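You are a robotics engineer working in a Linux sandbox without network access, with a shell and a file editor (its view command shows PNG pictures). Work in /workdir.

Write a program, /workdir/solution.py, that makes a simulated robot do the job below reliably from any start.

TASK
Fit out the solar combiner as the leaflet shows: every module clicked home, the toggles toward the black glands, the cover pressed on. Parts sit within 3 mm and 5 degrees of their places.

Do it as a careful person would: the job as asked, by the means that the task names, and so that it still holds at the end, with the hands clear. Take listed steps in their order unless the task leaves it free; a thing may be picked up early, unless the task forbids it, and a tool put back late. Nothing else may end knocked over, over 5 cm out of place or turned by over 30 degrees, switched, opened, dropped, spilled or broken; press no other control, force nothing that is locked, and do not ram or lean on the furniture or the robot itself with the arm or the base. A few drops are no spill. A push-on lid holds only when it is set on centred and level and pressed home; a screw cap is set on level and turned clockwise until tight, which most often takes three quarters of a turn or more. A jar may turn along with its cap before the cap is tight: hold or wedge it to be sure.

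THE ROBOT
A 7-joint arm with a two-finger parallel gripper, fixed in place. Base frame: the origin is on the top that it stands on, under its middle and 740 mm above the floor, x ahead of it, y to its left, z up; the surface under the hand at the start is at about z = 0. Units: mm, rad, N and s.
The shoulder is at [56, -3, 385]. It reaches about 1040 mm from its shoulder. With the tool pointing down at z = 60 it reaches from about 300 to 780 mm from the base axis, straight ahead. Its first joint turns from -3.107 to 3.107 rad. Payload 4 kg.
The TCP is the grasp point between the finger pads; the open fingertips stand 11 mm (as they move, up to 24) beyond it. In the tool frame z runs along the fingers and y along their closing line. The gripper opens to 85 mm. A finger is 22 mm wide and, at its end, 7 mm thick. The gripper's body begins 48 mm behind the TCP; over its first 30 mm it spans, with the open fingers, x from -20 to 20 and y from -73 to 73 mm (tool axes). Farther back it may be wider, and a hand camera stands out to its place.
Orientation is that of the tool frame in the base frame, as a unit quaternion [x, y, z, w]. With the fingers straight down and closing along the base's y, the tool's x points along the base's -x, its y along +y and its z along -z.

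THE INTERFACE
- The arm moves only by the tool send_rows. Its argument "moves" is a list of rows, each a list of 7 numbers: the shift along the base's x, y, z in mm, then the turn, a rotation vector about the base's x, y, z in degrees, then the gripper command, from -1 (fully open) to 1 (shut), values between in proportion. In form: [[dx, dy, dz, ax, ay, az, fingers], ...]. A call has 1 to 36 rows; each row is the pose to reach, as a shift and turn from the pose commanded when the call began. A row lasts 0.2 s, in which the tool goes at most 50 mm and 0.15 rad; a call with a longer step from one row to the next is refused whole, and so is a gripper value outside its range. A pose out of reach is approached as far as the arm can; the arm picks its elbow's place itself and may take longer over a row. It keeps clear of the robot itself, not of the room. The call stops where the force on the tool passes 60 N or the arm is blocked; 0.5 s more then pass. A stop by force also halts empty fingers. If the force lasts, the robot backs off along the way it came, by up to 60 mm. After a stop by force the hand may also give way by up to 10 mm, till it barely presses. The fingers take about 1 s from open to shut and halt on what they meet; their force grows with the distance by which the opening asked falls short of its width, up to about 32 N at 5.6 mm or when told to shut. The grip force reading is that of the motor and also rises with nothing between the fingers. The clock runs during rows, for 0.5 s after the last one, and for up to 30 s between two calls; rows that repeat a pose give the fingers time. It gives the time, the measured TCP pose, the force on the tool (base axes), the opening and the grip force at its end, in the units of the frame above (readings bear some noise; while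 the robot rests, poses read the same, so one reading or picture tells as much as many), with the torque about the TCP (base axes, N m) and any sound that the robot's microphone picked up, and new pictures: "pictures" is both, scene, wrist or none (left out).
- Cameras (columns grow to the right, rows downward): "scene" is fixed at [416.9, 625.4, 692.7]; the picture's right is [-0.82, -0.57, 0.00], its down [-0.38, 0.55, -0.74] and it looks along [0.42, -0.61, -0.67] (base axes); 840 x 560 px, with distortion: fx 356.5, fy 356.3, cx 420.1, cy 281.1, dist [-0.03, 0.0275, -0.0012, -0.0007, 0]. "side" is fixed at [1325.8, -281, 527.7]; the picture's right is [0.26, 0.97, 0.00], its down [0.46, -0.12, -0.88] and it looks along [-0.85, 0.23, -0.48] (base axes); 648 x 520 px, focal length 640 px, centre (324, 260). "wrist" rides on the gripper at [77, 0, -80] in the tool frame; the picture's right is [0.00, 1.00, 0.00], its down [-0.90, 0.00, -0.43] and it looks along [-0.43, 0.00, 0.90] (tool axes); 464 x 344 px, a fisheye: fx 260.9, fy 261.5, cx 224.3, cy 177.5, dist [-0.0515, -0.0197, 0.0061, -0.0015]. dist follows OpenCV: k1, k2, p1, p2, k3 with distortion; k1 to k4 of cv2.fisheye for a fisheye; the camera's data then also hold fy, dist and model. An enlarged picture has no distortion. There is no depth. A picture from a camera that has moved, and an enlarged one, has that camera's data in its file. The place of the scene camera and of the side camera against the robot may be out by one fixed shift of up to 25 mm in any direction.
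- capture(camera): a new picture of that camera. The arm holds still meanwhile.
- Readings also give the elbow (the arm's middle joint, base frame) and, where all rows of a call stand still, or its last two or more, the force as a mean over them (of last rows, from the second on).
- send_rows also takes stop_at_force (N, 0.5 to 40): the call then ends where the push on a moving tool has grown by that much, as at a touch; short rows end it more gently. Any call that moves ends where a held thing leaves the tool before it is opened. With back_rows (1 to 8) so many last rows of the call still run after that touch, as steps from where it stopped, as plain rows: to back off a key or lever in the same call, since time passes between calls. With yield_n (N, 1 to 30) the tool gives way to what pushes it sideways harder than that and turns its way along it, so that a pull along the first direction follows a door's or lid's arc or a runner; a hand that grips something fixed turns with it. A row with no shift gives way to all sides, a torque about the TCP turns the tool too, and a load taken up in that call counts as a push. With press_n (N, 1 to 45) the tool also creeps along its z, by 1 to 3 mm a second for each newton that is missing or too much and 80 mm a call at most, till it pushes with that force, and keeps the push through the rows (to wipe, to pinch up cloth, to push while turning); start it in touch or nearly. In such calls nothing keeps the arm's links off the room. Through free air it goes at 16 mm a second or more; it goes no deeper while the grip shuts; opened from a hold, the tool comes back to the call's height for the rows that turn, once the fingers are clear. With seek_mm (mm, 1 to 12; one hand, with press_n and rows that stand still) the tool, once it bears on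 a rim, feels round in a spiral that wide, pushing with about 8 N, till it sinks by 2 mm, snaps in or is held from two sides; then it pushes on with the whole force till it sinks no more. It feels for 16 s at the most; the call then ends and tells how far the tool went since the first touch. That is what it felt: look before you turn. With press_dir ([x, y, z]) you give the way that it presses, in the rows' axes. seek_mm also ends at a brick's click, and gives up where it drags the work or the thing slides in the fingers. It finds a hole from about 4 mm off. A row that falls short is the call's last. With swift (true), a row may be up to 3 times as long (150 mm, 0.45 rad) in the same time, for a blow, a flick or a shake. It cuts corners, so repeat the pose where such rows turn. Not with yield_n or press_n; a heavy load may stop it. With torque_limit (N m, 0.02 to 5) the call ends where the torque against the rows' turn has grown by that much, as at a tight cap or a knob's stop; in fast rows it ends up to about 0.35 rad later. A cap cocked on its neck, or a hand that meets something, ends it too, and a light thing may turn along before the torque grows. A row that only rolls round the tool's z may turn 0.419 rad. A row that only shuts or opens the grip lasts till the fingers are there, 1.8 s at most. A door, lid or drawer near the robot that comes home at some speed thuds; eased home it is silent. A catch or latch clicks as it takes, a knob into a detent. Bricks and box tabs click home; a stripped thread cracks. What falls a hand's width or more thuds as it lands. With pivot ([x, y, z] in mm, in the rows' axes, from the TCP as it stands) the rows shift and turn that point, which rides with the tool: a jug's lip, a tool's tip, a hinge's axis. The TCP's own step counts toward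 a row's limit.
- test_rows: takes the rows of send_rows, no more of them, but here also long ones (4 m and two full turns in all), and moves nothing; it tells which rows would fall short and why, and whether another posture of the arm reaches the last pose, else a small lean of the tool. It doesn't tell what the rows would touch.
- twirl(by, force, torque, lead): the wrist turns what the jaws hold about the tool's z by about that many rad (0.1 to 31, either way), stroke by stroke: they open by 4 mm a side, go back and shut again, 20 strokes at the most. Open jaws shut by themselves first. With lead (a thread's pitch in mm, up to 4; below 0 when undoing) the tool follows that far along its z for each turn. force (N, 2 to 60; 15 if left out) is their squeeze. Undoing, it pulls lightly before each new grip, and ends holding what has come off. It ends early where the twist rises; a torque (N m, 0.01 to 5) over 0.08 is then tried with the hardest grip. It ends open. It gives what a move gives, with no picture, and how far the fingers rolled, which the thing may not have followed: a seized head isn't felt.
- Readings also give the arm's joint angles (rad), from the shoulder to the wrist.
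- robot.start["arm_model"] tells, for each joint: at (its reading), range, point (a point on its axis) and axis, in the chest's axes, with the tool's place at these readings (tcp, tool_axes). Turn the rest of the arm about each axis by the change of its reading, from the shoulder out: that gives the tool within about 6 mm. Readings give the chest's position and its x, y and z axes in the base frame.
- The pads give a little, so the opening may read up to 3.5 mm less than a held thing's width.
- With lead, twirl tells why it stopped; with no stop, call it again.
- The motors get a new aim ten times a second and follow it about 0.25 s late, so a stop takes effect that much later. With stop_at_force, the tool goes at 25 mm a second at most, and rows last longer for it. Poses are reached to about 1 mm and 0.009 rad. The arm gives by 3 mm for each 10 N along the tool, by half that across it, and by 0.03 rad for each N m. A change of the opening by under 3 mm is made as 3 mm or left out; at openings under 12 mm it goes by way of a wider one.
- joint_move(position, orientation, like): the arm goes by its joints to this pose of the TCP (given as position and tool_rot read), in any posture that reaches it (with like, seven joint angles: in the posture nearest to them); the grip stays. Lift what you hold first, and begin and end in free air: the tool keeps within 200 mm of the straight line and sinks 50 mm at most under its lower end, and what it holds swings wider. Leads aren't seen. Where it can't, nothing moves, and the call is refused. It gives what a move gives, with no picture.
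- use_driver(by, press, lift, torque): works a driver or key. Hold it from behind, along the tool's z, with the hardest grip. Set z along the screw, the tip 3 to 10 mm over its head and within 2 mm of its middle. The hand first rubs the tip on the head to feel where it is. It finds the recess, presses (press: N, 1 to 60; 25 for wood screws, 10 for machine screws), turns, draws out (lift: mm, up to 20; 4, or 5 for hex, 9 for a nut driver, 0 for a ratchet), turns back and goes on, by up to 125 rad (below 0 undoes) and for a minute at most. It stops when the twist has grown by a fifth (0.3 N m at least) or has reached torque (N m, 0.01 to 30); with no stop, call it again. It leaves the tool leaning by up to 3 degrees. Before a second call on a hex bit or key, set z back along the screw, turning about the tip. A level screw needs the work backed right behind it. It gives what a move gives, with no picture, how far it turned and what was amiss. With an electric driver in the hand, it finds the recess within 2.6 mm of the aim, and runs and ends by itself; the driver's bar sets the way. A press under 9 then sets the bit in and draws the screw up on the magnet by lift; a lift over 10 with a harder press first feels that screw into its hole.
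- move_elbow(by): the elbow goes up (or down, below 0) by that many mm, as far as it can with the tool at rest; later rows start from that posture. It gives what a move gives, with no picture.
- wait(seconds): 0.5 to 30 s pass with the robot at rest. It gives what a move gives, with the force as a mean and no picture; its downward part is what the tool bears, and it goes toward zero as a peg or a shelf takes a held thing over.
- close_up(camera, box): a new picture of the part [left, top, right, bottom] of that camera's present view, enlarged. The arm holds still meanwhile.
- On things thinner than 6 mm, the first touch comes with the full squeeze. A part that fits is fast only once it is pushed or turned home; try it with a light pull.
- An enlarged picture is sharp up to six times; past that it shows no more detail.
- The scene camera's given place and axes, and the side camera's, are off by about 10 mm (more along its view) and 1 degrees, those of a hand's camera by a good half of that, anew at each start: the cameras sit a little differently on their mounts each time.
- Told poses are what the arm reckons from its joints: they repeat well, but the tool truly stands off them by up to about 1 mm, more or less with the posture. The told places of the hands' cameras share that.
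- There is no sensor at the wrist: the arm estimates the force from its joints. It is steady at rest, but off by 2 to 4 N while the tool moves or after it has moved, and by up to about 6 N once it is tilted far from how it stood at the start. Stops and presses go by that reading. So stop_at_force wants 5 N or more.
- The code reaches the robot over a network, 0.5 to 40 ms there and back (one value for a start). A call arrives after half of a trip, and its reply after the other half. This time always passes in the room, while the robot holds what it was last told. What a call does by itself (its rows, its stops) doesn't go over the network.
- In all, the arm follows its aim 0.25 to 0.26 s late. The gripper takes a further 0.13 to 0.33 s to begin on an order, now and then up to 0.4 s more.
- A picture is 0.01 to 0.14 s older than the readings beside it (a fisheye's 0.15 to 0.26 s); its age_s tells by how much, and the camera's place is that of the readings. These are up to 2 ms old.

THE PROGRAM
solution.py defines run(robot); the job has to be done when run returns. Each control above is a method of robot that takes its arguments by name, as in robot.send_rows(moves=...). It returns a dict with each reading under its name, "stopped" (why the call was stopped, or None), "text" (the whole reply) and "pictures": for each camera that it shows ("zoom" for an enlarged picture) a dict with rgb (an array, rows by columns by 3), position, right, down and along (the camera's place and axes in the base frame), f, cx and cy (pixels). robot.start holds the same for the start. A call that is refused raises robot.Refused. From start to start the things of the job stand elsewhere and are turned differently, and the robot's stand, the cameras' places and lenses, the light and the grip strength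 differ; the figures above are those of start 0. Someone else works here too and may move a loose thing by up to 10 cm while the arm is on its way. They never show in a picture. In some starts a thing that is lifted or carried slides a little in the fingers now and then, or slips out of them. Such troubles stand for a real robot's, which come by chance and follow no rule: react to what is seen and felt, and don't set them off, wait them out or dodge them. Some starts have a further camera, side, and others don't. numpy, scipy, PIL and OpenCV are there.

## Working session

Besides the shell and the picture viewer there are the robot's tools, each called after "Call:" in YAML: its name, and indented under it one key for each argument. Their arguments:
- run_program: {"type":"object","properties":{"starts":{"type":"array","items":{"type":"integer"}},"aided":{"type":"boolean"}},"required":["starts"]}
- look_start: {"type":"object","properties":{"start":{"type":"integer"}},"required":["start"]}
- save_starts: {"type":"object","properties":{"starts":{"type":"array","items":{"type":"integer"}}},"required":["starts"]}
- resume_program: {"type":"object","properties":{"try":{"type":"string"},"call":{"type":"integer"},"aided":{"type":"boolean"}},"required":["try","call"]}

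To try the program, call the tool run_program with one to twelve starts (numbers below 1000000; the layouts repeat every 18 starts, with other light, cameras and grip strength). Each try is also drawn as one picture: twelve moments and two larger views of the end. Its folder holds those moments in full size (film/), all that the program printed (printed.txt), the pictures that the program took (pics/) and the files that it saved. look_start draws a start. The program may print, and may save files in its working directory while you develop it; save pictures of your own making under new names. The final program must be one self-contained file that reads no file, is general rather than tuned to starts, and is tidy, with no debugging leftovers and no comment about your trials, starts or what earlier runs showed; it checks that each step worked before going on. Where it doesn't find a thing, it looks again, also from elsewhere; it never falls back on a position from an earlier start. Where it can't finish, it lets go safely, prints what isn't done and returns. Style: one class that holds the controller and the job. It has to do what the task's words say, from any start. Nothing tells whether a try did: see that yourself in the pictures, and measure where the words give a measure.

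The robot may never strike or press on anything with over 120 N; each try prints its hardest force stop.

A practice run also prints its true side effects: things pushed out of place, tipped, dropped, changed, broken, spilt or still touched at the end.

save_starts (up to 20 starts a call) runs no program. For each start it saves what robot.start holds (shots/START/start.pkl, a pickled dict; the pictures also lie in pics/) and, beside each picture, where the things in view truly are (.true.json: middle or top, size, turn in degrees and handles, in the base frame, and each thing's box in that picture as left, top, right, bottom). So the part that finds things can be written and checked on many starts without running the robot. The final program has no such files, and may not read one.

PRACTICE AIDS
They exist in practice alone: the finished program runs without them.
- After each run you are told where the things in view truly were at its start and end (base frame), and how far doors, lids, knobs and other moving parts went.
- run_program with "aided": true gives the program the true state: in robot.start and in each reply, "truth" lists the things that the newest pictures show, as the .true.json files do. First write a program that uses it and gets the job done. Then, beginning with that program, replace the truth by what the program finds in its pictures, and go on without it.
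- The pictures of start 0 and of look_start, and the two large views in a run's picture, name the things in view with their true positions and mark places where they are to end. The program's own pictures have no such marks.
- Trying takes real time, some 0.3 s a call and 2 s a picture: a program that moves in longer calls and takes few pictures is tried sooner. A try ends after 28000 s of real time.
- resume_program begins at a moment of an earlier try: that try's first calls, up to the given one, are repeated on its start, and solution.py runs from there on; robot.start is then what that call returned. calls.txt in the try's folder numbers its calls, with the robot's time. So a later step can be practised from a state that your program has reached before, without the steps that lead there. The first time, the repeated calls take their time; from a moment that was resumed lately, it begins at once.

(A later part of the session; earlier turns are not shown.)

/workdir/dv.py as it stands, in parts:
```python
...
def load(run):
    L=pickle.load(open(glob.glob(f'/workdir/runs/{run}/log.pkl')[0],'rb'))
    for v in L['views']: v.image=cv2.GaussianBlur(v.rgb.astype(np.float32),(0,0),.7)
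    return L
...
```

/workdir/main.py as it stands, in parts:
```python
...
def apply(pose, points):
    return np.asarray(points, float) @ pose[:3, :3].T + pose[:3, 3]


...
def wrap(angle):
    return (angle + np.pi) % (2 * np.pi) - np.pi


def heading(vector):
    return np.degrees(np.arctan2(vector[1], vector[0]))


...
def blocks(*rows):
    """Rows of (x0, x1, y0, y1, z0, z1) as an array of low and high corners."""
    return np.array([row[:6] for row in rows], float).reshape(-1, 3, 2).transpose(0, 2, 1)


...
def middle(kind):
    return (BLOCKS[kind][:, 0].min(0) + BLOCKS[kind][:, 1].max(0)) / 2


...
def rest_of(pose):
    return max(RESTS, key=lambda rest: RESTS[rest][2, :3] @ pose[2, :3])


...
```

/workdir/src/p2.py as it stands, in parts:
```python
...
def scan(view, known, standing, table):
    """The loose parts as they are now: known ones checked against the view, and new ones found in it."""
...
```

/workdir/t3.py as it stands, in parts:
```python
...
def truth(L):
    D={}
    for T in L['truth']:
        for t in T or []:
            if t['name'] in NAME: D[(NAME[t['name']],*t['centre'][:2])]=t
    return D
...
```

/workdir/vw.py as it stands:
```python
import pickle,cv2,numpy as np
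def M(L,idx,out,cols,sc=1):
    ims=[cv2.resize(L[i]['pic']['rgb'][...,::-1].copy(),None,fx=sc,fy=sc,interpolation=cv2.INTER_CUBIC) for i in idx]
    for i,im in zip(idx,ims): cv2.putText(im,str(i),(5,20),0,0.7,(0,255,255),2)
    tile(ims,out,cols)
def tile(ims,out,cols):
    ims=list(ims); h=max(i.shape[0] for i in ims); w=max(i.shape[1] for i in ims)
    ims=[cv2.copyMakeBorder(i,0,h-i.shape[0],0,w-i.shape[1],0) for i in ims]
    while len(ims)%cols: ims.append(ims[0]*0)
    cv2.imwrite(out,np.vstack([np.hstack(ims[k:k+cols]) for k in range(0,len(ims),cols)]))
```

```bash
cd /workdir && cat src/p2.py
```

```text
# ---------------------------------------------------------------- pictures

SMALL_MARKS = {'blue': 10.0, 'red': 10.0, 'green': 10.0, 'handle': 8.0, 'gland': 4.0}
ROUNDING = {'case': 0.5, 'handle': 2.0, 'glass': 0.0, 'green': 0.0}
GOOD_MATCH = 0.5
KINDS_BY_COLOUR = {
    'orange': {'cartridge': ('upright', 'left', 'front', 'over')},
    'yellow': {'end stop': ('upright', 'left', 'front', 'over')},
    'white': {kind: ('upright', 'left', 'right', 'front', 'back') for kind in ('breaker', 'isolator')},
    'dark': {'surge base': ('upright', 'left', 'front', 'over'), 'cover': ('upright',)},
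}
MAP_OF = {'handle': 'dark', 'gland': 'dark', 'black': 'dark'}


def make_view(picture):
    axes = Rotation.from_matrix(np.c_[picture['right'], picture['down'], picture['along']]).as_matrix()
    pose = frame(axes, picture['position'])
    return SimpleNamespace(image=cv2.GaussianBlur(picture['rgb'].astype(np.float32), (0, 0), 0.7),
                           pose=pose, told=pose, f=picture['f'], centre=np.array([picture['cx'], picture['cy']]),
                           size=np.array(picture['rgb'].shape[1::-1]), screens=[], maps=None)


def project(view, points):
    local = apply(inv(view.pose), points)
    return view.centre + view.f * local[..., :2] / np.maximum(local[..., 2:], 1.0)


def ground(view, pixels, height):
    """Where the rays through these pixels meet a level plane."""
    pixels = np.atleast_2d(pixels)
    rays = np.c_[(pixels - view.centre) / view.f, np.ones(len(pixels))] @ view.pose[:3, :3].T
    return view.pose[:3, 3] + rays * (height - view.pose[2, 3]) / np.minimum(rays[:, 2:], -0.05)


def outline(view, parts, pose, image=None, values=itertools.repeat(1)):
    """Paints the blocks, in their order, as the view sees them."""
    image = np.zeros(view.size[::-1], np.uint8) if image is None else image
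    points = apply(pose, corners(parts))
    ahead = ((points - view.pose[:3, 3]) @ view.pose[:3, 2]).min(1) > 10
    for pixels, shown, value in zip(project(view, points), ahead, values):
        if shown:
            cv2.fillConvexPoly(image, cv2.convexHull(np.round(pixels * 16).astype(np.int32)), int(value), shift=4)
    return image


def paint(view, kind, pose):
    """For each colour of a part, where the view should show it."""
    parts, colours = BLOCKS[kind], COLOURS[kind]
    names = list(dict.fromkeys(colours))
    facing = apply(inv(pose), view.pose[:3, 3])[2] > parts[:, 0, 2]
    order = np.argsort(np.where(colours == names[0], 1, 2 * facing), kind='stable')
    labels = outline(view, parts[order], pose, values=[names.index(c) + 1 for c in colours[order]])
    return {name: labels == k + 1 for k, name in enumerate(names)}


def ramp(values, low, high):
    return np.clip((values - low) / (high - low), 0, 1)


def colour_maps(view):
    """How much each pixel looks like each colour (0 to 1), judged against the table around it."""
    if view.maps is None:
        log = np.log(view.image + 8)
        features = np.dstack([log[..., 1] - log[..., 0], log[..., 1] - log[..., 2], log[..., 1]])
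        small = cv2.resize(features, (58, 58), interpolation=cv2.INTER_AREA)
        plausible = (small[..., 1] > -0.15) & (small[..., 2] > np.percentile(small[..., 2], 75) - 0.9)
        table = plausible & (small[..., 0] > np.percentile(small[..., 0][plausible], 85) - 0.1)
        for _ in range(3):
            weight = cv2.GaussianBlur(table.astype(np.float32), (0, 0), 7)[..., None]
            level = cv2.GaussianBlur(small * table[..., None], (0, 0), 7)
            level = (level + 0.01 * np.median(small[table], axis=0)) / (weight + 0.01)
            table = plausible & (small[..., 0] > level[..., 0] - 0.05) & (small[..., 2] > level[..., 2] - 0.4)
        teal, warm, light = cv2.split(features - cv2.resize(level, tuple(view.size)))
        bare = ramp(teal, -0.045, -0.105)
        plain = ramp(warm, 0.35, 0.2) * ramp(warm, -0.3, -0.15) * ramp(teal, -0.6, -0.45)
        dark = ramp(light, -0.25, -0.6) * ramp(teal, 0.05, -0.05) * ramp(warm, 0.45, 0.3)
        vivid = ramp(warm, 0.15, 0.28)
        reddish = ramp(-teal / np.maximum(warm, 0.1), 0.55, 0.8)
        view.maps = {
            'table': (1 - bare) * (1 - dark) * (1 - vivid) * ramp(warm, -0.3, -0.15),
            'white': bare * plain * ramp(light, -1.0, -0.6),
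            'dark': np.maximum(dark, bare * plain * ramp(light, -0.05, -0.25)),
            'case': np.maximum(bare, dark),
            'orange': vivid * reddish * bare,
            'yellow': vivid * (1 - reddish),
            'blue': ramp(warm, -0.15, -0.3),
            'red': ramp(teal, -0.45, -0.65) * ramp(warm, 0.45, 0.3),
            'green': vivid * ramp(teal, -0.1, 0.0),
            'glass': (1 - bare) * ramp(warm, -0.005, -0.04),
        }
    return view.maps


def gains(view):
    """The colour maps as votes from -1 to 1; pixels behind the view's screens cast none."""
    free = np.ones(view.size[::-1], np.float32)
    for parts, pose in view.screens:
        free[outline(view, parts, pose) > 0] = 0
    return {name: (2 * value - 1).astype(np.float32) * free for name, value in colour_maps(view).items()}


def from_above(view, maps, point, span, step):
    """The maps as a camera at the same place would see them looking straight down at a point."""
    count = int(2 * span / step) | 1
    top = SimpleNamespace(pose=frame(np.diag([1.0, -1.0, -1.0]), view.pose[:3, 3]), size=np.array([count, count]),
                          f=(view.pose[2, 3] - point[2]) / step, centre=np.zeros(2))
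    top.centre = count // 2 - project(top, point)
    pixels = np.stack(np.meshgrid(np.arange(count), np.arange(count)), axis=-1).reshape(-1, 2)
    source = project(view, ground(top, pixels, point[2])).astype(np.float32).reshape(count, count, 2)
    return top, {name: cv2.remap(value, source, None, cv2.INTER_LINEAR) for name, value in maps.items()}


def match(view, votes, kind, rests, point, span, step, yaws, ring=0):
    """Tries a part at every place within span of a point; gives (score, pose) for each rest and yaw."""
    radius = 0.62 * np.linalg.norm(BLOCKS[kind][:, 1].max(0) - BLOCKS[kind][:, 0].min(0)) + ring + 8
    names = {MAP_OF.get(colour, colour) for colour in COLOURS[kind]} | {'table'}
    top, maps = from_above(view, {name: votes[name] for name in names}, point, span + radius, step)
    margin = int(span / step)
    stamp = SimpleNamespace(pose=top.pose, f=top.f, centre=top.centre - margin, size=top.size - 2 * margin)
    found = []
    for rest, yaw in itertools.product(rests, yaws):
        pose = resting(kind, rest, yaw, point)
        pose = resting(kind, rest, yaw, ground(top, top.size // 2, apply(pose, middle(kind))[2])[0])
        masks = paint(stamp, kind, pose)
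        layers = [(MAP_OF.get(name, name), mask, SMALL_MARKS.get(name, 1.0)) for name, mask in masks.items()]
        if ring:
            body = np.any(list(masks.values()), axis=0).astype(np.uint8)
            layers.append(('table', cv2.dilate(body, np.ones((3, 3)), iterations=round(ring / step)) > body, 2.0))
        score = sum(weight * cv2.matchTemplate(maps[name], mask.astype(np.float32), cv2.TM_CCORR)
                    for name, mask, weight in layers)
        _, best, _, peak = cv2.minMaxLoc(score)
        spot = ground(top, top.size // 2 + np.array(peak) - margin, apply(pose, middle(kind))[2])[0]
        found.append((best * step ** 2, resting(kind, rest, yaw, spot)))
    return sorted(found, key=lambda item: -item[0])


@lru_cache(maxsize=None)
def edges(kind):
    """A part's edges in short pieces: middles, half vectors, the two face normals, rounding."""
    parts, pieces = BLOCKS[kind], []
    step = 14 if kind in ('box', 'cover') else 6
    for (low, high), colour in zip(parts, COLOURS[kind]):
        for axis, ends in itertools.product(range(3), itertools.product((-1, 1), repeat=2)):
            length = high[axis] - low[axis]
            if length < 3 or colour == 'gland':
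                continue
            along, first, second = np.roll(np.eye(3), -axis, axis=0) * [[1], [ends[0]], [ends[1]]]
            count = int(np.ceil(length / step))
            for k in range(count):
                point = (low + high) / 2 + (high - low) * ((first + second) / 2 + along * ((k + 0.5) / count - 0.5))
                probes = point + 0.04 * np.array([first + second, first - second, second - first])
                filled = ((probes[:, None] > parts[:, 0]) & (probes[:, None] < parts[:, 1])).all(2).any(1)
                if not filled.any() or (filled[0] and filled.sum() == 2):
                    rounding = 0 if filled.any() else ROUNDING.get(colour, 0.8)
                    pieces.append((point, along * length / count / 2, first, second, rounding))
    return [np.array(column) for column in zip(*pieces)]


def hidden(points, eye, parts):
    """Which points are screened from the eye by the blocks, all in one frame."""
    ray = eye - points
    ray = np.where(abs(ray) < 1e-9, 1e-9, ray)[:, None]
    first, second = (parts[:, 0] + 0.02 - points[:, None]) / ray, (parts[:, 1] - 0.02 - points[:, None]) / ray
    enter, leave = np.minimum(first, second).max(2), np.maximum(first, second).min(2)
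    return ((enter < leave) & (leave > 1e-4) & (enter < 1)).any(1)


def trace(view, kind, pose, reach, others):
    """For each visible piece of edge, the picture's contrast across it, out to reach on both sides."""
    points, halves, first, second, rounding = edges(kind)
    eye = apply(inv(pose), view.pose[:3, 3])
    world = apply(pose, points)
    pixels = project(view, world)
    run = project(view, apply(pose, points + halves)) - pixels
    seen = (pixels > 6).all(1) & (pixels < view.size - 7).all(1) & (np.linalg.norm(run, axis=1) > 1.2)
    for parts, place in [(BLOCKS[kind][COLOURS[kind] != 'glass'], pose), *view.screens, *others]:
        seen[seen] = ~hidden(apply(inv(place), world[seen]), apply(inv(place), view.pose[:3, 3]), parts)
    if seen.sum() < 8:
        return None
    points, halves, first, second, rounding, run = (
        column[seen] for column in (points, halves, first, second, rounding, run))
    normal = unit(np.cross(halves, points - eye))
    a, b = (normal * first).sum(1, keepdims=True), (normal * second).sum(1, keepdims=True)
    inward = np.where(a * b > 0, normal * np.sign(a + b) - first - second, -0.29 * (first + second))
    points = points + inward * rounding[:, None]
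    pixels, across = project(view, apply(pose, points)), unit(run[:, ::-1] * [-1, 1])
    grain = apply(inv(view.pose) @ pose, points)[:, 2] / view.f
    count = int(2 * max(1.5, reach / np.median(grain))) + 2
    grid = (pixels[:, None, None] + across[:, None, None] * np.arange(-count - 1, count + 2)[:, None, None] / 2
            + run[:, None, None] * np.linspace(-0.75, 0.75, 7)[:, None])
    samples = cv2.remap(view.image, grid.reshape(len(pixels), -1, 2).astype(np.float32), None, cv2.INTER_LINEAR,
                        borderMode=cv2.BORDER_REPLICATE).reshape(len(pixels), -1, 7, 3).mean(2)
    return SimpleNamespace(points=points, pixels=pixels, across=across, grain=grain, steps=np.arange(-count, count + 1) / 2,
                           contrast=np.linalg.norm(samples[:, 2:] - samples[:, :-2], axis=2))


def sweep(view, kind, pose, spread, others, axes):
    """Tries a grid of poses within the spread; gives the one with most contrast on its edges, and the grid's step."""
    pivot = frame(axes, apply(pose, middle(kind)))
    lever = np.linalg.norm(edges(kind)[0] - middle(kind), axis=1).max()
    seen = trace(view, kind, pose, 1.5 * (np.linalg.norm(spread[:3]) + lever * np.radians(max(spread[3:]))), others)
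    if seen is None:
        return pose, 1.0
    moves = [pivot @ twist(unit_step) @ inv(pivot) @ pose for unit_step in np.eye(6)]
    slopes = np.array([((project(view, apply(moved, seen.points)) - seen.pixels) * seen.across).sum(1) for moved in moves])
    extent = 1.3 * np.array(spread) * np.sqrt((slopes ** 2).mean(1))
    step = 1.0
    while np.prod(2 * (extent // step) + 1) > 8000:
        step *= 1.15
    grid = np.stack(np.meshgrid(*[np.arange(-n, n + 1) * 1.3 * s * step / max(e, 1e-9)
                                  for n, s, e in zip(extent // step, spread, extent)]), axis=-1).reshape(-1, 6)
    profile = np.sqrt(np.minimum(seen.contrast, 25))
    profile = cv2.GaussianBlur(cv2.dilate(profile, np.ones((1, int(1.5 * step) | 1))), (0, 0), step, sigmaY=0.01)
    index = np.clip(np.rint(2 * grid @ slopes).astype(int) + len(seen.steps) // 2, 0, len(seen.steps) - 1)
    score = profile[np.arange(len(profile)), index].mean(1) - 0.02 * ((grid / spread) ** 2).sum(1)
    return pivot @ twist(grid[score.argmax()]) @ inv(pivot) @ pose, step * np.median(seen.grain)


def fit(view, kind, expected, spread, others=(), axes=np.eye(3)):
    """The pose at which a part's edges lie on those in the view, and how well they do (0 to 1).

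    Spread is how far that may well be from the expected pose, along and about the axes (mm, degrees).
    """
    scale = np.r_[1, 1, 1, [np.pi / 180] * 3]
    firmness = 1 / (np.array(spread) * scale) ** 2
    pose, step = sweep(view, kind, expected, spread, others, axes)
    for reach in (2.0 * step + 0.5, 1.2 * step + 0.4, 0.8, 0.6):
        seen = trace(view, kind, pose, reach, others)
        if seen is None:
            return pose, 0.0
        contrast, steps = seen.contrast, seen.steps[1:-1]
        peaks = (contrast[:, 1:-1] >= contrast[:, 2:]) & (contrast[:, 1:-1] > contrast[:, :-2])
        best = (np.sqrt(contrast[:, 1:-1]) * peaks * np.exp(-(steps / steps[-1]) ** 2)).argmax(1)
        before, peak, after = (contrast[np.arange(len(best)), best + k] for k in range(3))
        offset = steps[best] + 0.25 * np.clip((before - after) / np.minimum(before - 2 * peak + after, -1e-6), -1, 1)
        found = (seen.pixels + seen.across * offset[:, None] - view.centre) / view.f
        planes = unit(np.c_[seen.across, -(seen.across * found).sum(1)]) @ view.pose[:3, :3].T
        strength = ramp(peak, 1.0, 10) * peaks.any(1)
        noise = 0.12 + 0.4 * seen.grain
        for _ in range(3):
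            world, pivot = apply(pose, seen.points), apply(pose, middle(kind))
            miss = ((world - view.pose[:3, 3]) * planes).sum(1)
            weight = strength / (1 + (miss / np.maximum(noise, reach / 3)) ** 2) / (3 * noise) ** 2
            slopes = np.c_[planes @ axes, np.cross(world - pivot, planes) @ axes]
            drift = np.r_[(pivot - apply(expected, middle(kind))) @ axes,
                          rotvec(pose[:3, :3] @ expected[:3, :3].T) @ axes] * scale
            change = -np.linalg.solve(slopes.T * weight @ slopes + np.diag(firmness),
                                      slopes.T @ (weight * miss) + firmness * drift)
            pose = frame(axes, pivot) @ twist(change / scale) @ inv(frame(axes, pivot)) @ pose
    return pose, float(np.mean(np.exp(-0.5 * (miss / (1.5 * noise)) ** 2) * np.sqrt(strength)))


def box_in(view, point, span, yaws):
    """The box's pose in one view, and how well its edges agree."""
    _, guess = match(view, gains(view), 'box', ['upright'], point, span, 2.5, yaws, ring=12)[0]
    pose, _ = fit(view, 'box', guess, (6, 6, 9, 0.6, 0.6, 2))
    return fit(view, 'box', pose, (2, 2, 4, 1, 1, 1))


def calibrate(views, poses):
    """The wrist camera's true seat on its mount and the box's pose, from the box as each view shows it."""
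    level = shift(*poses[0][:2, 3]) @ turn(z=heading(poses[0][:3, 0]))
    marks = corners(blocks((-70, 70, -45, 45, 5, 30)))[0]
    best = np.zeros(12)
    for spread in (2.5, 1.5, None):
        relative = [inv(view.pose) @ pose for view, pose in zip(views, poses)]

        def misses(x):
            gaps = [apply(view.told @ twist(x[:6]) @ seen, marks) - apply(level @ twist(x[6:]), marks)
                    for view, seen in zip(views, relative)]
            return np.r_[np.ravel(gaps) / 1.2, x / [8, 8, 8, 1, 1, 1, 30, 30, 0.4, 0.1, 0.1, 3]]

        best = least_squares(misses, best, loss='soft_l1').x
        mount, box = twist(best[:6]), level @ twist(best[6:])
        for view in views:
            view.pose = view.told @ mount
        if spread:
            poses = [fit(view, 'box', box, (spread, spread, spread, 0.4, 0.4, 0.4))[0] for view in views]
    return mount, box


def solid(part):
    """A part as a screen: its opaque blocks and its pose."""
    return BLOCKS[part.kind][COLOURS[part.kind] != 'glass'], part.pose


def bulk(part):
    return placed(BLOCKS[part.kind], part.pose)


def covering(view, screens):
    covered = np.zeros(view.size[::-1], np.uint8)
    for parts, pose in screens:
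        outline(view, parts, pose, covered)
    return covered


def in_sight(view, kind, pose, others):
    """The share of a part's corners that are in the picture and not behind something else."""
    points = apply(pose, corners(BLOCKS[kind][COLOURS[kind] != 'glass']).reshape(-1, 3))
    pixels = project(view, points)
    seen = (pixels > 2).all(1) & (pixels < view.size - 3).all(1)
    for parts, place in [*view.screens, *others]:
        seen &= ~hidden(apply(inv(place), points), apply(inv(place), view.pose[:3, 3]), parts)
    return seen.mean()


def examine(view, kind, pose, spread, others):
    """Fits a part near a pose and rates it by its edges and colours."""
    pose, merit = fit(view, kind, pose, spread, others)
    merit *= (1.3 if kind == 'cover' else 1.0) * (0.85 if rest_of(pose) in ('front', 'back', 'over') else 1.0)
    free = covering(view, view.screens + others) == 0
    grain = np.linalg.norm(apply(pose, middle(kind)) - view.pose[:3, 3]) / view.f
    marked = False
    for colour, mask in paint(view, kind, pose).items():
        votes = colour_maps(view)[MAP_OF.get(colour, colour)][mask & free]
        if colour in ('blue', 'red', 'green'):
            if len(votes) > max(16, 20 / grain ** 2):
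                marked = votes.mean() > 0.25
                merit *= 1.15 if marked else 0
        elif colour != 'glass':
            merit *= ramp(votes.mean(), 0.3, 0.7) if len(votes) > 0.4 * mask.sum() else 0
    return SimpleNamespace(kind=kind, pose=pose, merit=float(merit), marked=marked)


def thickest(view, patch):
    """The pixel deepest inside a patch, and that depth in mm."""
    depth = cv2.distanceTransform(np.pad(patch.astype(np.uint8), 1), cv2.DIST_L2, 3)[1:-1, 1:-1]
    _, radius, _, pixel = cv2.minMaxLoc(depth)
    return pixel, radius * apply(inv(view.pose), ground(view, pixel, 20)[0])[2] / view.f


def candidates(view, votes, kinds, pixel):
    """The likeliest ways for a part of these kinds to make the patch of colour round a pixel."""
    for kind, rests in kinds.items():
        height, span = (70, 24) if kind == 'cover' else (25, 40)
        guesses = match(view, votes, kind, rests, ground(view, pixel, height)[0], span, 2.0, range(0, 360, 12))
        taken = []
        for score, pose in guesses:
            same_rest = [other for other in taken if rest_of(other) == rest_of(pose)]
            if score > max(300, 0.6 * guesses[0][0]) and len(same_rest) < 3 and all(
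                    np.linalg.norm(rotvec(pose[:3, :3] @ other[:3, :3].T)) > 20 for other in same_rest):
                taken.append(pose)
                yield kind, pose


def scan(view, known, standing, table):
    """The loose parts as they are now: known ones checked against the view, and new ones found in it."""
    parts = []
    for k, part in enumerate(known):
        others = standing + [solid(other) for other in parts + known[k + 1:]]
        if in_sight(view, part.kind, part.pose, others) >= 0.85:
            seen = examine(view, part.kind, part.pose, (3, 3, 0.4, 0.15, 0.15, 4), others)
            if seen.merit < max(GOOD_MATCH, min(0.7, part.merit - 0.15)):
                continue
            part.pose, part.merit, part.marked = seen.pose, seen.merit, part.marked or seen.marked
        parts.append(part)
    votes = gains(view)
    furniture = np.concatenate([placed(*screen) for screen in standing])
    off_table = 1 - outline(view, *table)
    for colour, kinds in KINDS_BY_COLOUR.items():
        tried = off_table.copy()
        for _ in range(7):
            others = standing + [solid(part) for part in parts]
            covered = covering(view, view.screens + others)
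            patch = cv2.morphologyEx((votes[colour] > 0.2).astype(np.uint8), cv2.MORPH_CLOSE, np.ones((3, 3)))
            pixel, depth = thickest(view, patch > cv2.dilate(tried | covered, np.ones((3, 3))))
            if depth < 4.5:
                break
            free = {name: value * (covered == 0) for name, value in votes.items()}
            options = [examine(view, kind, pose, (3, 3, 0.4, 0.15, 0.15, 7), others)
                       for kind, pose in candidates(view, free, kinds, pixel)
                       if in_sight(view, kind, pose, others) >= 0.75
                       and clearance(placed(BLOCKS[kind], pose), furniture) > -5]
            best = max(options, key=lambda option: option.merit, default=None)
            if best is not None and best.merit > GOOD_MATCH:
                rivals = [part for part in parts if clearance(bulk(part), bulk(best)) < -3]
                if all(rival.merit < best.merit for rival in rivals):
                    parts = [part for part in parts if not any(part is rival for rival in rivals)] + [best]
                    continue
            cv2.circle(tried, pixel, int(35 * view.f / np.linalg.norm(ground(view, pixel, 20) - view.pose[:3, 3])), 1, -1)
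    return parts
```

```bash
cd /workdir && cat src/p3.py && cat solution.py dv.py t3.py build.sh
```

```text
# ---------------------------------------------------------------- the job

ON_TABLE = (8, 8, 0.4, 0.15, 0.15, 10)
CARRY_HEIGHT = 100.0
CALIBRATION_VIEWS = ((-150, 5, 270, 0), (-90, -10, 270, 100), (-70, -32, 290, 0), (-10, -5, 290, -120),
                     (0, 15, 270, 0), (10, -5, 290, 120), (70, -32, 290, 0), (90, -10, 270, -100), (150, 5, 270, 0))


class Trouble(Exception):
    """A step went wrong; it may be tried again after a new look."""


class Fitter:
    """Drives the arm and fits out the box."""

    def __init__(self, robot):
        self.robot = robot
        self.reading = robot.start
        self.aim = self.tool
        self.width = FULLY_OPEN
        self.lens = robot.start['pictures']['wrist']
        self.camera = inv(self.tool) @ make_view(self.lens).pose
        self.mount = np.eye(4)
        self.box = None
        self.loose, self.seated, self.held = [], [], None
        self.fixed = np.r_[placed(STAND, np.eye(4)), placed(
            blocks((-50, 50, -50, 50, -50, 50)), shift(*robot.start['pictures']['scene']['position']))]

    # ------------------------------------------------------------ moving

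    @property
    def tool(self):
        return frame(Rotation.from_quat(self.reading['tool_rot']).as_matrix(), self.reading['position'])

    def move(self, goal, step=30.0, hold=1, **options):
        """Goes straight to a pose; tells whether it got there without a stop."""
        change = np.r_[goal[:3, 3] - self.aim[:3, 3], rotvec(goal[:3, :3] @ self.aim[:3, :3].T)]
        count = int(np.ceil(max(np.linalg.norm(change[:3]) / step, np.linalg.norm(change[3:]) / 5, 1)))
        rows = [[*(change * min(k / count, 1)).tolist(), 1 - 2 * self.width / FULLY_OPEN]
                for k in range(1, min(count + hold, 36) + 1)]
        self.reading = self.robot.send_rows(moves=rows, **options)
        arrived = count <= 36 and not self.reading['stopped'] and 'short' not in self.reading['text']
        self.aim = goal if arrived else self.tool
        return arrived

    def set_fingers(self, width):
        self.width = float(np.clip(width, 0, FULLY_OPEN))
        self.move(self.aim, hold=0)

    def body(self, q, tool, narrow, wide):
        """The forearm and the hand as placed blocks."""
        return np.r_[placed(blocks((-48, 48, -55, 55, -45, FOREARM)), links(q)[1]),
                     placed(np.r_[HAND_BODY, fingers(narrow, wide)], tool)]

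    def travel_room(self, q, tool=None):
        """The gap round the arm and its load in a posture, when all that is on the table counts as tall."""
        tool = links(q)[2] if tool is None else tool
        moving = self.body(q, tool, 0, FULLY_OPEN)
        if self.held:
            moving = np.r_[moving, placed(BLOCKS[self.held.kind], tool @ self.held.pose)]
        table = placed(blocks((-2000, 2000, -2000, 2000, -100, CARRY_HEIGHT - 20)), np.eye(4))
        return clearance(moving, np.r_[self.fixed, table])

    def raised(self, pose, rise):
        """A reachable pose that is higher by the rise, if need be nearer or farther; or None."""
        outward = unit((pose[:3, 3] - SHOULDER) * [1, 1, 0])
        for reach in (0, -25, 25, -50, 50, -90, 90):
            higher = shift(*(outward * reach + UP * rise)) @ pose
            if posture(higher) is not None:
                return higher
        return None

    def route(self, goal):
        """Poses to pass by joint moves so that the arm keeps clear, ending at the goal; or None."""
        start = np.array(self.reading['joint angles'])
        rises = sorted(itertools.product((0, 50, 130, 240), repeat=2), key=lambda r: sum(r) + 60 * np.count_nonzero(r))
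        margin = min(18, self.travel_room(start) - 4, self.travel_room(posture(goal)) - 4)
        for first, second in rises:
            way = [self.raised(pose, rise) for pose, rise in ((self.aim, first), (goal, second)) if rise] + [goal]
            if any(pose is None for pose in way):
                continue
            stops, q = [], start
            for pose in way:
                end = posture(pose)
                path = np.linspace(q, end, 3 + int(abs(end - q).max() / 0.15))
                if any(self.travel_room(between) < margin for between in path[1:-1]):
                    break
                stops += self.split(q, end) + [(pose, end)]
                q = end
            else:
                return stops
        return None

    def split(self, start, end):
        """Stops on a joint move that keep each leg close to a straight line."""
        path = np.array([links(q)[2][:3, 3] for q in np.linspace(start, end, 9)])
        bow = np.linalg.norm(path - np.linspace(path[0], path[-1], 9), axis=1).max()
        if bow < 150 and path[:, 2].min() > min(path[0, 2], path[-1, 2]) - 35:
            return []
        half = (start + end) / 2
        return self.split(start, half) + [(links(half)[2], half)] + self.split(half, end)

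    def travel(self, goal):
        """Goes through free air to a pose above all that is on the table."""
        stops = None if posture(goal) is None else self.route(goal)
        if stops is None:
            raise Trouble('no free way for the arm')
        for pose, q in stops:
            try:
                self.reading = self.robot.joint_move(position=pose[:3, 3].tolist(), like=q.tolist(),
                                                     orientation=Rotation.from_matrix(pose[:3, :3]).as_quat().tolist())
            except self.robot.Refused as refusal:
                raise Trouble(f'a move was refused ({refusal})') from None
            if self.reading['stopped'] or np.linalg.norm(self.tool[:3, 3] - pose[:3, 3]) > 8:
                self.aim = self.tool
                raise Trouble(f"a move was stopped ({self.reading['stopped']})")
            self.aim = pose

    # ------------------------------------------------------------ looking

    def picture(self, point, radius):
        """An enlarged wrist picture round a point, with the hand and the stand as its screens."""
        self.reading = self.robot.wait(seconds=0.5)
        local = apply(inv(self.tool @ self.camera @ self.mount), point)
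        angle = np.arctan2(np.hypot(*local[:2]), local[2])
        centre = np.array([self.lens['cx'], self.lens['cy']]) + self.lens['f'] * angle * unit(local[:2] + 1e-9)
        half = self.lens['f'] * np.arctan2(radius, np.linalg.norm(local))
        size = self.lens['rgb'].shape[1::-1]
        centre = np.clip(centre, 30, np.array(size) - 30)
        box = np.r_[np.maximum(centre - half, 0), np.minimum(centre + half, size)].astype(int).tolist()
        view = make_view(self.robot.close_up(camera='wrist', box=box)['pictures']['zoom'])
        view.pose = view.told @ self.mount
        opening = np.clip(self.reading['opening'], 0, FULLY_OPEN)
        view.screens = [(fingers(opening, opening + 2), self.tool), (STAND, np.eye(4))]
        return view

    def viewpoint(self, point, yaw, tilt, distance):
        """The tool pose from which the camera sees a point in the part of its picture above the fingers."""
        pose = turn(z=yaw) @ turn(y=tilt) @ DOWN
        sight = pose[:3, :3] @ unit(np.array([-0.18, 0, 1]))
        return shift(*(point - distance * sight - apply(pose, self.camera[:3, 3]))) @ pose, sight

    def look(self, point, radius, distance, sight=-UP):
        """Takes a picture of a point, as nearly along the sight as the arm can."""
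        now = np.array(self.reading['joint angles'])
        options = []
        for yaw, tilt, extra in itertools.product(range(0, 360, 20), (-55, -40, -25, -10, 5, 20, 35), (0, 90)):
            pose, line = self.viewpoint(np.array(point, float), yaw, tilt, distance + extra)
            q = posture(pose)
            if q is not None:
                off = np.arccos(np.clip(line @ sight, -1, 1))
                options.append((6 * off + 0.25 * abs(q - now).max() + 0.01 * (extra + abs(tilt)), q, pose))
        options = (pose for _, q, pose in sorted(options, key=lambda o: o[0]) if self.travel_room(q, pose) >= 20)
        for pose in itertools.islice(options, 4):
            try:
                self.travel(pose)
                return self.picture(point, radius)
            except Trouble:
                continue
        raise Trouble('no place to look from')

    def box_guesses(self):
        """Places where the box may be: as the fixed cameras see it, then all over the table."""
        for camera in ('scene', 'side'):
            if camera in self.robot.start['pictures']:
                height, width = self.robot.start['pictures'][camera]['rgb'].shape[:2]
                view = make_view(self.robot.close_up(camera=camera, box=[0, 0, width, height])['pictures']['zoom'])
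                view.screens = [(STAND, np.eye(4))]
                found = match(view, gains(view), 'box', ['upright'], np.array([450, 0, 15.0]), 550, 5,
                              range(0, 360, 6), ring=20)
                yield found[0][1][:3, 3]
        for angle in (0, 25, -25, 50, -50, 75, -75):
            yield apply(turn(z=angle), [480, 0, 0]) + SHOULDER * [1, 1, 0]

    def find_box(self):
        """Finds the box, and from views all round it also how the wrist camera truly sits."""
        for guess in self.box_guesses():
            try:
                view = self.look(guess + 15 * UP, 200, 430)
            except Trouble:
                continue
            box, support = box_in(view, guess + 15 * UP, 120, range(0, 360, 4))
            if support > 0.45:
                break
        else:
            raise Trouble('the box was not found')
        self.box = box
        self.find_leaflet()
        centre, views, poses = box[:3, 3] * [1, 1, 0] + 15 * UP, [], []
        for roll, tilt, distance, aside in CALIBRATION_VIEWS:
            pose = self.viewpoint(centre, heading(centre - SHOULDER) + roll, tilt, distance)[0] @ shift(y=aside)
            if posture(pose) is None or self.travel_room(posture(pose), pose) < 20:
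                continue
            try:
                self.travel(pose)
            except Trouble:
                continue
            view = self.picture(centre, 135)
            seen, support = box_in(view, centre, 35, heading(box[:3, 0]) + np.arange(-3, 3.1, 1))
            if support > 0.45:
                views.append(view)
                poses.append(seen)
        if len(views) < 3:
            raise Trouble('too few good views of the box')
        self.mount, self.box = calibrate(views, poses)

    def find_leaflet(self):
        """Notes the leaning leaflet and the wall behind it as obstacles."""
        behind = apply(self.box, [0, 260, 0])
        view = self.look(apply(self.box, [0, 220, 0]), 330, 470, unit(0.4 * self.box[:3, 1] - UP))
        view.screens.append((BLOCKS['box'], self.box))
        _, foot = match(view, gains(view), 'leaflet foot', ['upright'], behind, 200, 5,
                        heading(self.box[:3, 0]) + np.arange(-40, 41, 2))[0]
        self.leaflet = foot
        self.fixed = np.r_[self.fixed, placed(blocks((-220, 220, -8, 150, -20, 330)), foot @ turn(x=-33))]

import sys; sys.path.insert(0,'/workdir')
import pickle,time
from main import *
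np.set_printoptions(suppress=True)
class Dev(Fitter):
    views=[]
    def picture(s,point,radius):
        v=super().picture(point,radius); s.views.append(v); return v
class Tap:
    def __init__(s,r): s.r=r; s.truth=[]; s.rgb=[]
    def __getattr__(s,n):
        f=getattr(s.r,n)
        if n!='close_up': return f
        def g(**k):
            r=f(**k)
            if k['camera']=='wrist': s.truth.append(r.get('truth')); s.rgb.append(r['pictures']['zoom']['rgb'])
            return r
        return g
def run(robot):
    t=Tap(robot); d=Dev(t)
    try:
        d.find_box()
        print('mount',d.mount[:3,3].round(2),rotvec(d.mount[:3,:3]).round(2),'box',d.box[:3,3].round(2),rotvec((turn(z=-heading(d.box[:3,0]))@d.box)[:3,:3]).round(2),heading(d.box[:3,0]).round(2))
        print('leaflet',d.leaflet[:3,3].round(),heading(d.leaflet[:3,0]).round())
        n=len(d.views)
        for x,y in [(-320,-130),(-320,120),(-100,120),(-100,-130),(120,-130),(120,120),(320,120),(320,-130)]:
            try: d.look(apply(d.box,[x,y,20]),200,400)
            except Trouble as e: print(x,y,e)
        print(d.reading['time_s'])
    finally:
        for v,rgb in zip(d.views,t.rgb): v.image=None; v.maps=None; v.rgb=rgb
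        pickle.dump(dict(views=d.views,truth=t.truth,box=d.box,mount=d.mount,leaflet=d.leaflet,n=n),open('log.pkl','wb'))
import pickle,time,glob
from main import *
from vw import tile
np.set_printoptions(precision=2,suppress=True,linewidth=160)
def load(run):
    L=pickle.load(open(glob.glob(f'/workdir/runs/{run}/log.pkl')[0],'rb'))
    for v in L['views']: v.image=cv2.GaussianBlur(v.rgb.astype(np.float32),(0,0),.7)
    return L
def draw(v,items,sc=1,tag='',screens=True):
    im=cv2.resize(v.rgb[...,::-1].copy(),None,fx=sc,fy=sc,interpolation=cv2.INTER_CUBIC)
    if screens:
        for parts,pose in v.screens:
            m=cv2.resize(outline(v,parts,pose),None,fx=sc,fy=sc); cv2.drawContours(im,cv2.findContours(m,0,1)[0],-1,(255,0,255))
    for kind,pose,*c in items:
        P,H=edges(kind)[:2]; ok=~hidden(P,apply(inv(pose),v.pose[:3,3]),BLOCKS[kind][COLOURS[kind]!='glass'])
        for a,b in zip(project(v,apply(pose,(P-H*.6)[ok])),project(v,apply(pose,(P+H*.6)[ok]))):
            if abs(np.r_[a,b]).max()<3000: cv2.line(im,tuple((((a+.5)*sc-.5)*16).astype(int)),tuple((((b+.5)*sc-.5)*16).astype(int)),c[0] if c else (0,0,255),1,cv2.LINE_AA,4)
    cv2.putText(im,str(tag),(5,20),0,.6,(0,255,255),2)
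    return im
def mapim(v):
    m=colour_maps(v); C=dict(table=(90,90,0),white=(255,255,255),dark=(140,0,140),orange=(0,120,255),yellow=(0,255,255),blue=(255,0,0),red=(0,0,255),green=(0,255,0),glass=(170,130,60))
    im=np.zeros(v.rgb.shape,np.float32)
    for k,c in C.items(): im=im*(1-m[k][...,None])+m[k][...,None]*np.array(c)
    return im.astype(np.uint8)
from dv import *
import sys
NAME={'string breaker':'breaker','main isolator':'isolator','surge base':'surge base','surge cartridge':'cartridge','end stop':'end stop','clear cover':'cover'}
def truth(L):
    D={}
    for T in L['truth']:
        for t in T or []:
            if t['name'] in NAME: D[(NAME[t['name']],*t['centre'][:2])]=t
    return D
def table_of(L):
    P=[]
    for v in L['views']:
        m=cv2.erode((colour_maps(v)['table']>.8).astype(np.uint8),np.ones((9,9)))[::8,::8]
        P.append(apply(inv(L['box']),ground(v,np.argwhere(m)[:,::-1]*8,0)))
    return P
if __name__=='__main__':
  ims=[]
  for s in map(int,sys.argv[1:]):
    L=load(f'012_start{s}'); D=truth(L); t=time.time(); good=[];bad=[];missed=[]
    for i,v in enumerate(L['views']):
        if i<L['n'] and i!=0: continue
        standing=[(BLOCKS['box'],L['box'])]
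        if s not in(16,22,23,24,19): standing.append((blocks(*[(x,x+44,-5,5,z,z+40) for x in range(-220,220,44) for z in range(-5,320,40)]),L['leaflet']@turn(x=-33)))
        P=scan(v,[],standing,(blocks(*[(x,x+100,y,y+100,-1,0) for x in range(-500,500,100) for y in range(-300,300,100)]),L['box'])); hit=set()
        for p in P:
            c=apply(p.pose,middle(p.kind)); k=min(D,key=lambda k:np.linalg.norm(c-D[k]['centre'])+100*(k[0]!=p.kind)); e=np.linalg.norm(c-D[k]['centre'])+100*(k[0]!=p.kind)
            if e<3: good.append(p.merit); hit.add(k)
            else: bad.append((i,p.kind,rest_of(p.pose),round(p.merit,2),round(e)))
        for k in D:
            u=project(v,np.array(D[k]['centre'])); 
            if k not in hit and (u>60).all() and (u<[404,370]).all(): missed.append((i,k[0]))
        if any(b[0]==i for b in bad+missed): ims+=[draw(v,[(p.kind,p.pose) for p in P],tag=(s,i)),mapim(v)]
    print(s,len(good),np.percentile(good,[0,10,50]),'BAD',bad,'MISS',missed,round(time.time()-t))
  if ims: tile(ims[:16],'v/a.png',4)
#!/bin/sh
cat src/p[0-9].py > main.py
```

```bash
cd /workdir && ls shots/0 shots/0/pics; python3 -c "
import json,glob
for s in (0,7):
  f=sorted(glob.glob(f'shots/{s}/pics/*scene*.true.json'))[0]
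  for t in json.load(open(f)) if isinstance(json.load(open(f)),list) else json.load(open(f))['things']: print(t)
"; cat vw.py
```

```text
shots/0:
pics
start.pkl

shots/0/pics:
000_scene.json
000_scene.png
000_scene.true.json
000_side.json
000_side.png
000_side.true.json
000_wrist.json
000_wrist.png
000_wrist.true.json
{'name': 'string breaker', 'centre': [694.0, -57.0, 36.0], 'size': [18.0, 80.0, 71.0], 'yaw': 139.0, 'tilt': 0, 'foot_top_z': [0.0, 71.0], 'box': [462, 269, 492, 294]}
{'name': 'string breaker', 'centre': [767.0, -79.0, 36.0], 'size': [18.0, 80.0, 71.0], 'yaw': 155.0, 'tilt': 0, 'foot_top_z': [0.0, 71.0], 'box': [445, 255, 472, 282]}
{'name': 'string breaker', 'centre': [683.0, -270.0, 36.0], 'size': [18.0, 80.0, 71.0], 'yaw': 119.0, 'tilt': 0, 'foot_top_z': [0.0, 71.0], 'box': [499, 234, 527, 255]}
{'name': 'string breaker', 'centre': [841.0, -169.0, 36.0], 'size': [18.0, 80.0, 71.0], 'yaw': 112.0, 'tilt': 0, 'foot_top_z': [0.0, 71.0], 'box': [439, 231, 466, 255]}
{'name': 'main isolator', 'centre': [723.0, -346.0, 18.0], 'size': [36.0, 80.0, 71.0], 'yaw': -42.0, 'tilt': 90, 'foot_top_z': [0.0, 36.0], 'box': [498, 223, 527, 241]}
{'name': 'surge base', 'centre': [574.0, -226.0, 18.0], 'size': [36.0, 80.0, 44.0], 'yaw': 77.0, 'tilt': 90, 'foot_top_z': [0.0, 36.0], 'box': [523, 255, 558, 283]}
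{'name': 'surge cartridge', 'centre': [443.0, -109.0, 9.0], 'size': [18.0, 45.0, 42.0], 'yaw': -140.0, 'tilt': 90, 'foot_top_z': [0.0, 18.0], 'box': [560, 305, 584, 323]}
{'name': 'surge cartridge', 'centre': [357.0, 91.0, 9.0], 'size': [18.0, 45.0, 42.0], 'yaw': -54.0, 'tilt': 90, 'foot_top_z': [0.0, 18.0], 'box': [567, 376, 597, 397]}
{'name': 'end stop', 'centre': [297.0, 149.0, 5.0], 'size': [9.0, 45.0, 33.0], 'yaw': -161.0, 'tilt': 90, 'foot_top_z': [0.0, 9.0], 'box': [593, 410, 613, 437]}
{'name': 'clear cover', 'centre': [496.0, 224.0, 39.0], 'size': [196.0, 136.0, 77.0], 'yaw': -110.0, 'tilt': 0, 'foot_top_z': [0.0, 77.0], 'box': [439, 342, 558, 454]}
{'name': 'leaflet', 'centre': [315.0, -278.0, 133.0], 'size': [420.0, 193.0, 265.0], 'yaw': 127.0, 'tilt': 0, 'foot_top_z': [0.0, 265.0], 'box': [575, 173, 782, 363]}
{'name': 'string breaker', 'centre': [720.0, -26.0, 36.0], 'size': [18.0, 80.0, 71.0], 'yaw': 145.0, 'tilt': 0, 'foot_top_z': [0.0, 71.0], 'box': [334, 329, 369, 363]}
{'name': 'string breaker', 'centre': [740.0, -103.0, 36.0], 'size': [18.0, 80.0, 71.0], 'yaw': 162.0, 'tilt': 0, 'foot_top_z': [0.0, 71.0], 'box': [344, 305, 371, 334]}
{'name': 'string breaker', 'centre': [860.0, -171.0, 36.0], 'size': [18.0, 80.0, 71.0], 'yaw': 98.0, 'tilt': 0, 'foot_top_z': [0.0, 71.0], 'box': [314, 283, 345, 307]}
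{'name': 'string breaker', 'centre': [908.0, -251.0, 36.0], 'size': [18.0, 80.0, 71.0], 'yaw': 103.0, 'tilt': 0, 'foot_top_z': [0.0, 71.0], 'box': [313, 263, 342, 286]}
{'name': 'main isolator', 'centre': [720.0, -300.0, 18.0], 'size': [36.0, 80.0, 71.0], 'yaw': 33.0, 'tilt': 90, 'foot_top_z': [0.0, 36.0], 'box': [380, 267, 406, 293]}
{'name': 'surge base', 'centre': [655.0, -415.0, 18.0], 'size': [36.0, 80.0, 44.0], 'yaw': -86.0, 'tilt': 90, 'foot_top_z': [0.0, 36.0], 'box': [409, 253, 436, 272]}
{'name': 'surge cartridge', 'centre': [434.0, 148.0, 9.0], 'size': [18.0, 45.0, 42.0], 'yaw': -24.0, 'tilt': 90, 'foot_top_z': [0.0, 18.0], 'box': [436, 434, 467, 470]}
{'name': 'surge cartridge', 'centre': [520.0, 214.0, 9.0], 'size': [18.0, 45.0, 42.0], 'yaw': 31.0, 'tilt': 90, 'foot_top_z': [0.0, 18.0], 'box': [383, 456, 411, 490]}
{'name': 'end stop', 'centre': [642.0, 122.0, 5.0], 'size': [9.0, 45.0, 33.0], 'yaw': 137.0, 'tilt': 90, 'foot_top_z': [0.0, 9.0], 'box': [344, 401, 370, 425]}
{'name': 'clear cover', 'centre': [347.0, 63.0, 39.0], 'size': [196.0, 136.0, 77.0], 'yaw': 132.0, 'tilt': 0, 'foot_top_z': [0.0, 77.0], 'box': [449, 364, 568, 487]}
{'name': 'leaflet', 'centre': [316.0, -271.0, 133.0], 'size': [420.0, 193.0, 265.0], 'yaw': 150.0, 'tilt': 0, 'foot_top_z': [0.0, 265.0], 'box': [446, 199, 656, 387]}
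import pickle,cv2,numpy as np
def M(L,idx,out,cols,sc=1):
    ims=[cv2.resize(L[i]['pic']['rgb'][...,::-1].copy(),None,fx=sc,fy=sc,interpolation=cv2.INTER_CUBIC) for i in idx]
    for i,im in zip(idx,ims): cv2.putText(im,str(i),(5,20),0,0.7,(0,255,255),2)
    tile(ims,out,cols)
def tile(ims,out,cols):
    ims=list(ims); h=max(i.shape[0] for i in ims); w=max(i.shape[1] for i in ims)
    ims=[cv2.copyMakeBorder(i,0,h-i.shape[0],0,w-i.shape[1],0) for i in ims]
    while len(ims)%cols: ims.append(ims[0]*0)
    cv2.imwrite(out,np.vstack([np.hstack(ims[k:k+cols]) for k in range(0,len(ims),cols)]))
```

View /workdir/start0/pics/000_scene.png

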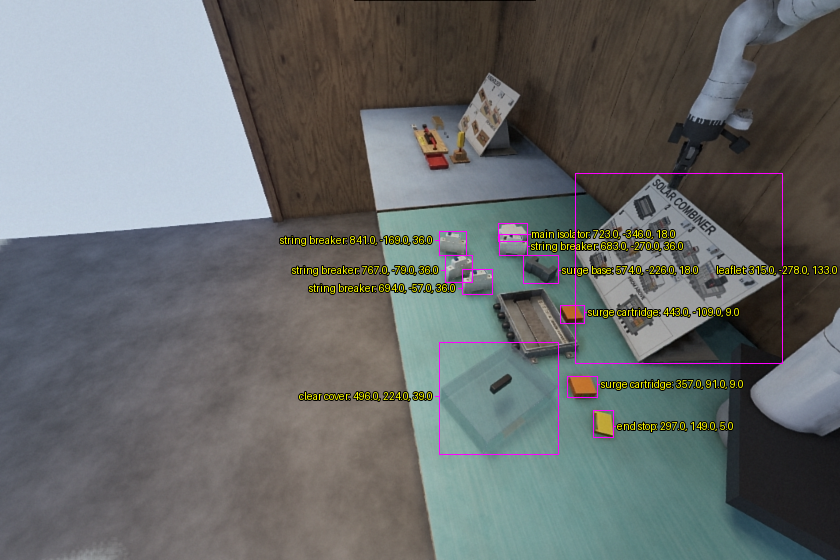

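```bash
cd /workdir && cat > t4.py <<'E'
from t3 import *
for s in (0,7,9,13):
    L=load(f'012_start{s}'); D=truth(L); seen=set()
    for i,v in enumerate(L['views']):
        if i<L['n']: continue
        standing=[(BLOCKS['box'],L['box'])]
        P=scan(v,[],standing,(blocks(*[(x,x+100,y,y+100,-1,0) for x in range(-500,500,100) for y in range(-300,300,100)]),L['box']))
        for p in P:
            c=apply(p.pose,middle(p.kind)); k=min(D,key=lambda k:np.linalg.norm(c-D[k]['centre'])+100*(k[0]!=p.kind)); e=np.linalg.norm(c-D[k]['centre'])+100*(k[0]!=p.kind)
            if e<3 and k not in seen:
                seen.add(k); R=p.pose[:3,:3]; y=D[k]['yaw']
                print(s,p.kind,rest_of(p.pose),round(p.merit,2),'yaw',y,'rel',[round(np.degrees(wrap(np.radians(heading(R[:,j])-y)))) if abs(R[2,j])<.5 else None for j in range(3)])
E
python3 t4.py; python3 -c "
import pickle; b=pickle.load(open('/workdir/boxes.pkl','rb')); print(type(b)); print(b[0])"
```

```text
0 isolator left 1.0 yaw -42.0 rel [None, -91, -1]
0 breaker upright 1.05 yaw 139.0 rel [0, 90, None]
0 breaker upright 0.99 yaw 155.0 rel [0, 90, None]
0 breaker upright 1.13 yaw 112.0 rel [0, 90, None]
0 breaker upright 0.89 yaw 119.0 rel [0, 90, None]
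0 cartridge left 0.9 yaw -140.0 rel [None, 92, -178]
0 surge base left 0.72 yaw 77.0 rel [None, -90, 0]
0 cartridge left 0.93 yaw -54.0 rel [None, 90, -180]
0 end stop left 0.81 yaw -161.0 rel [None, -90, 0]
7 breaker upright 0.94 yaw 162.0 rel [0, 90, None]
7 breaker upright 1.03 yaw 98.0 rel [0, 90, None]
7 breaker upright 1.03 yaw 103.0 rel [0, 90, None]
7 isolator left 0.97 yaw 33.0 rel [None, -90, 0]
7 surge base left 0.86 yaw -86.0 rel [None, 90, 180]
7 end stop left 0.89 yaw 137.0 rel [None, -91, -1]
7 breaker upright 1.04 yaw 145.0 rel [0, 90, None]
7 cartridge left 0.98 yaw -24.0 rel [None, 90, 180]
7 cartridge left 0.72 yaw 31.0 rel [None, -90, 0]
7 cover upright 0.59 yaw 132.0 rel [179, -91, None]
9 cartridge left 0.65 yaw -5.0 rel [None, 90, 180]
9 breaker upright 0.98 yaw -176.0 rel [0, 90, None]
9 breaker upright 0.94 yaw -152.0 rel [0, 90, None]
9 isolator left 0.95 yaw -51.0 rel [None, -90, 0]
9 breaker upright 0.98 yaw -159.0 rel [0, 90, None]
9 breaker upright 0.97 yaw 157.0 rel [0, 90, None]
9 surge base left 0.68 yaw 75.0 rel [None, 90, -180]
9 cartridge left 0.78 yaw 137.0 rel [None, -90, 0]
9 end stop left 0.93 yaw 89.0 rel [None, -90, 0]
13 breaker upright 1.0 yaw 155.0 rel [0, 90, None]
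13 breaker upright 0.83 yaw 126.0 rel [0, 90, None]
13 isolator left 1.05 yaw 6.0 rel [None, -91, -1]
13 breaker upright 1.02 yaw 153.0 rel [0, 90, None]
13 breaker upright 1.08 yaw 118.0 rel [0, 90, None]
13 surge base left 0.88 yaw 125.0 rel [None, 90, -180]
13 cartridge left 0.68 yaw -93.0 rel [None, 90, 180]
13 cartridge left 0.73 yaw -36.0 rel [None, 90, -180]
13 end stop left 0.8 yaw 59.0 rel [None, -89, 1]
<class 'dict'>
[[ -0.66913061  -0.74314483   0.         517.90964496]
 [  0.74314483  -0.66913061   0.         -40.92563583]
 [  0.           0.           1.           0.        ]
 [  0.           0.           0.           1.        ]]
```

```bash
cd /workdir && python3 - <<'E'
import pickle,json
s=pickle.load(open('shots/0/start.pkl','rb'))
print({k:(type(v).__name__) for k,v in s.items()})
print([ (j['range']) for j in s['arm_model']['joints']] if 'joints' in s['arm_model'] else s['arm_model'])
print(s['text'][:1500])
import glob
for k in range(18):
    T={}
    for f in glob.glob(f'shots/{k}/pics/*.true.json')+glob.glob(f'shots/{k+18}/pics/*.true.json'):
        j=json.load(open(f)); j=j if isinstance(j,list) else j['things']
        for t in j: T[(t['name'],round(t['centre'][0]/8),round(t['centre'][1]/8))]=t
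    print(k,len(T),end='; ')
E
cat runs/007_start14/calls.txt | tail -25 | cut -c1-220
```

```text
{'stopped': 'NoneType', 'text': 'str', 'time_s': 'float', 'position': 'list', 'tool_rot': 'list', 'ft_force': 'list', 'moment': 'list', 'opening': 'float', 'grasp_force': 'float', 'joint angles': 'list', 'elbow': 'list', 'chest position': 'list', 'chest axes': 'list', 'pictures': 'dict', 'arm_model': 'dict'}
{'at': [-0.91577, 0.58085, 0.07034, 1.44339, -0.04049, 1.11893, -2.14745], 'range': [[-3.05433, 3.05433], [-2.19911, 2.19911], [-3.05433, 3.05433], [0.03491, 2.53073], [-3.05433, 3.05433], [-2.04204, 2.04204], [-3.05433, 3.05433]], 'point': [[60.0, 0.0, -128.3], [55.7, -3.3, 0.0], [121.0, -98.7, 175.9], [196.6, -186.7, 351.5], [304.2, -340.2, 260.3], [356.4, -420.0, 214.0], [356.2, -420.0, 46.6]], 'axis': [[0.0, 0.0, 1.0], [0.793, 0.6092, 0.0], [-0.3343, 0.4352, -0.836], [0.8269, 0.5611, -0.0386], [-0.4911, 0.7537, 0.4367], [0.8373, 0.5468, -0.0022], [0.0019, 0.0011, 1.0]], 'slides': [False, False, False, False, False, False, False], 'tcp': [356.0, -420.2, -95.5], 'tool_axes': [[-1.0, -0.0019, 0.0019], [-0.0019, 1.0, -0.0011], [-0.0019, -0.0011, -1.0]]}
time_s: 0.0
position: [356.1, -419.9, 289.3]
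tool_rot: [-0.001, 1.0, -0.001, -0.001]
ft_force: [0.0, 0.0, 0.0]
moment: [0.0, 0.0, 0.0]
opening: 85.1
grasp_force: 0.1
joint angles: [-0.916, 0.581, 0.07, 1.443, -0.04, 1.119, -2.147]
elbow: [197.0, -187.0, 736.1]
chest position: [-0.1, 0.1, 384.8]
chest axes: [[1.0, 0.0002, 0.0], [-0.0002, 1.0, 0.0], [0.0, 0.0, 1.0]]
0 11; 1 10; 2 11; 3 11; 4 10; 5 11; 6 11; 7 12; 8 11; 9 11; 10 10; 11 12; 12 11; 13 11; 14 11; 15 11; 16 11; 17 11; 50 58.3 s send_rows
51 59.4 s send_rows
52 60.6 s send_rows
53 61.7 s send_rows
54 61.7 s capture
55 61.7 s close_up
56 61.7 s capture
57 62.9 s send_rows
58 64.0 s send_rows
59 65.1 s send_rows
60 66.2 s send_rows
61 67.3 s send_rows
62 68.5 s send_rows
63 69.6 s send_rows
64 70.7 s send_rows
65 71.8 s send_rows
66 72.9 s send_rows
67 72.9 s close_up
68 73.0 s capture
69 74.3 s send_rows
70 75.4 s send_rows
71 76.5 s send_rows
72 78.5 s send_rows
73 80.0 s send_rows
74 80.0 s capture
```

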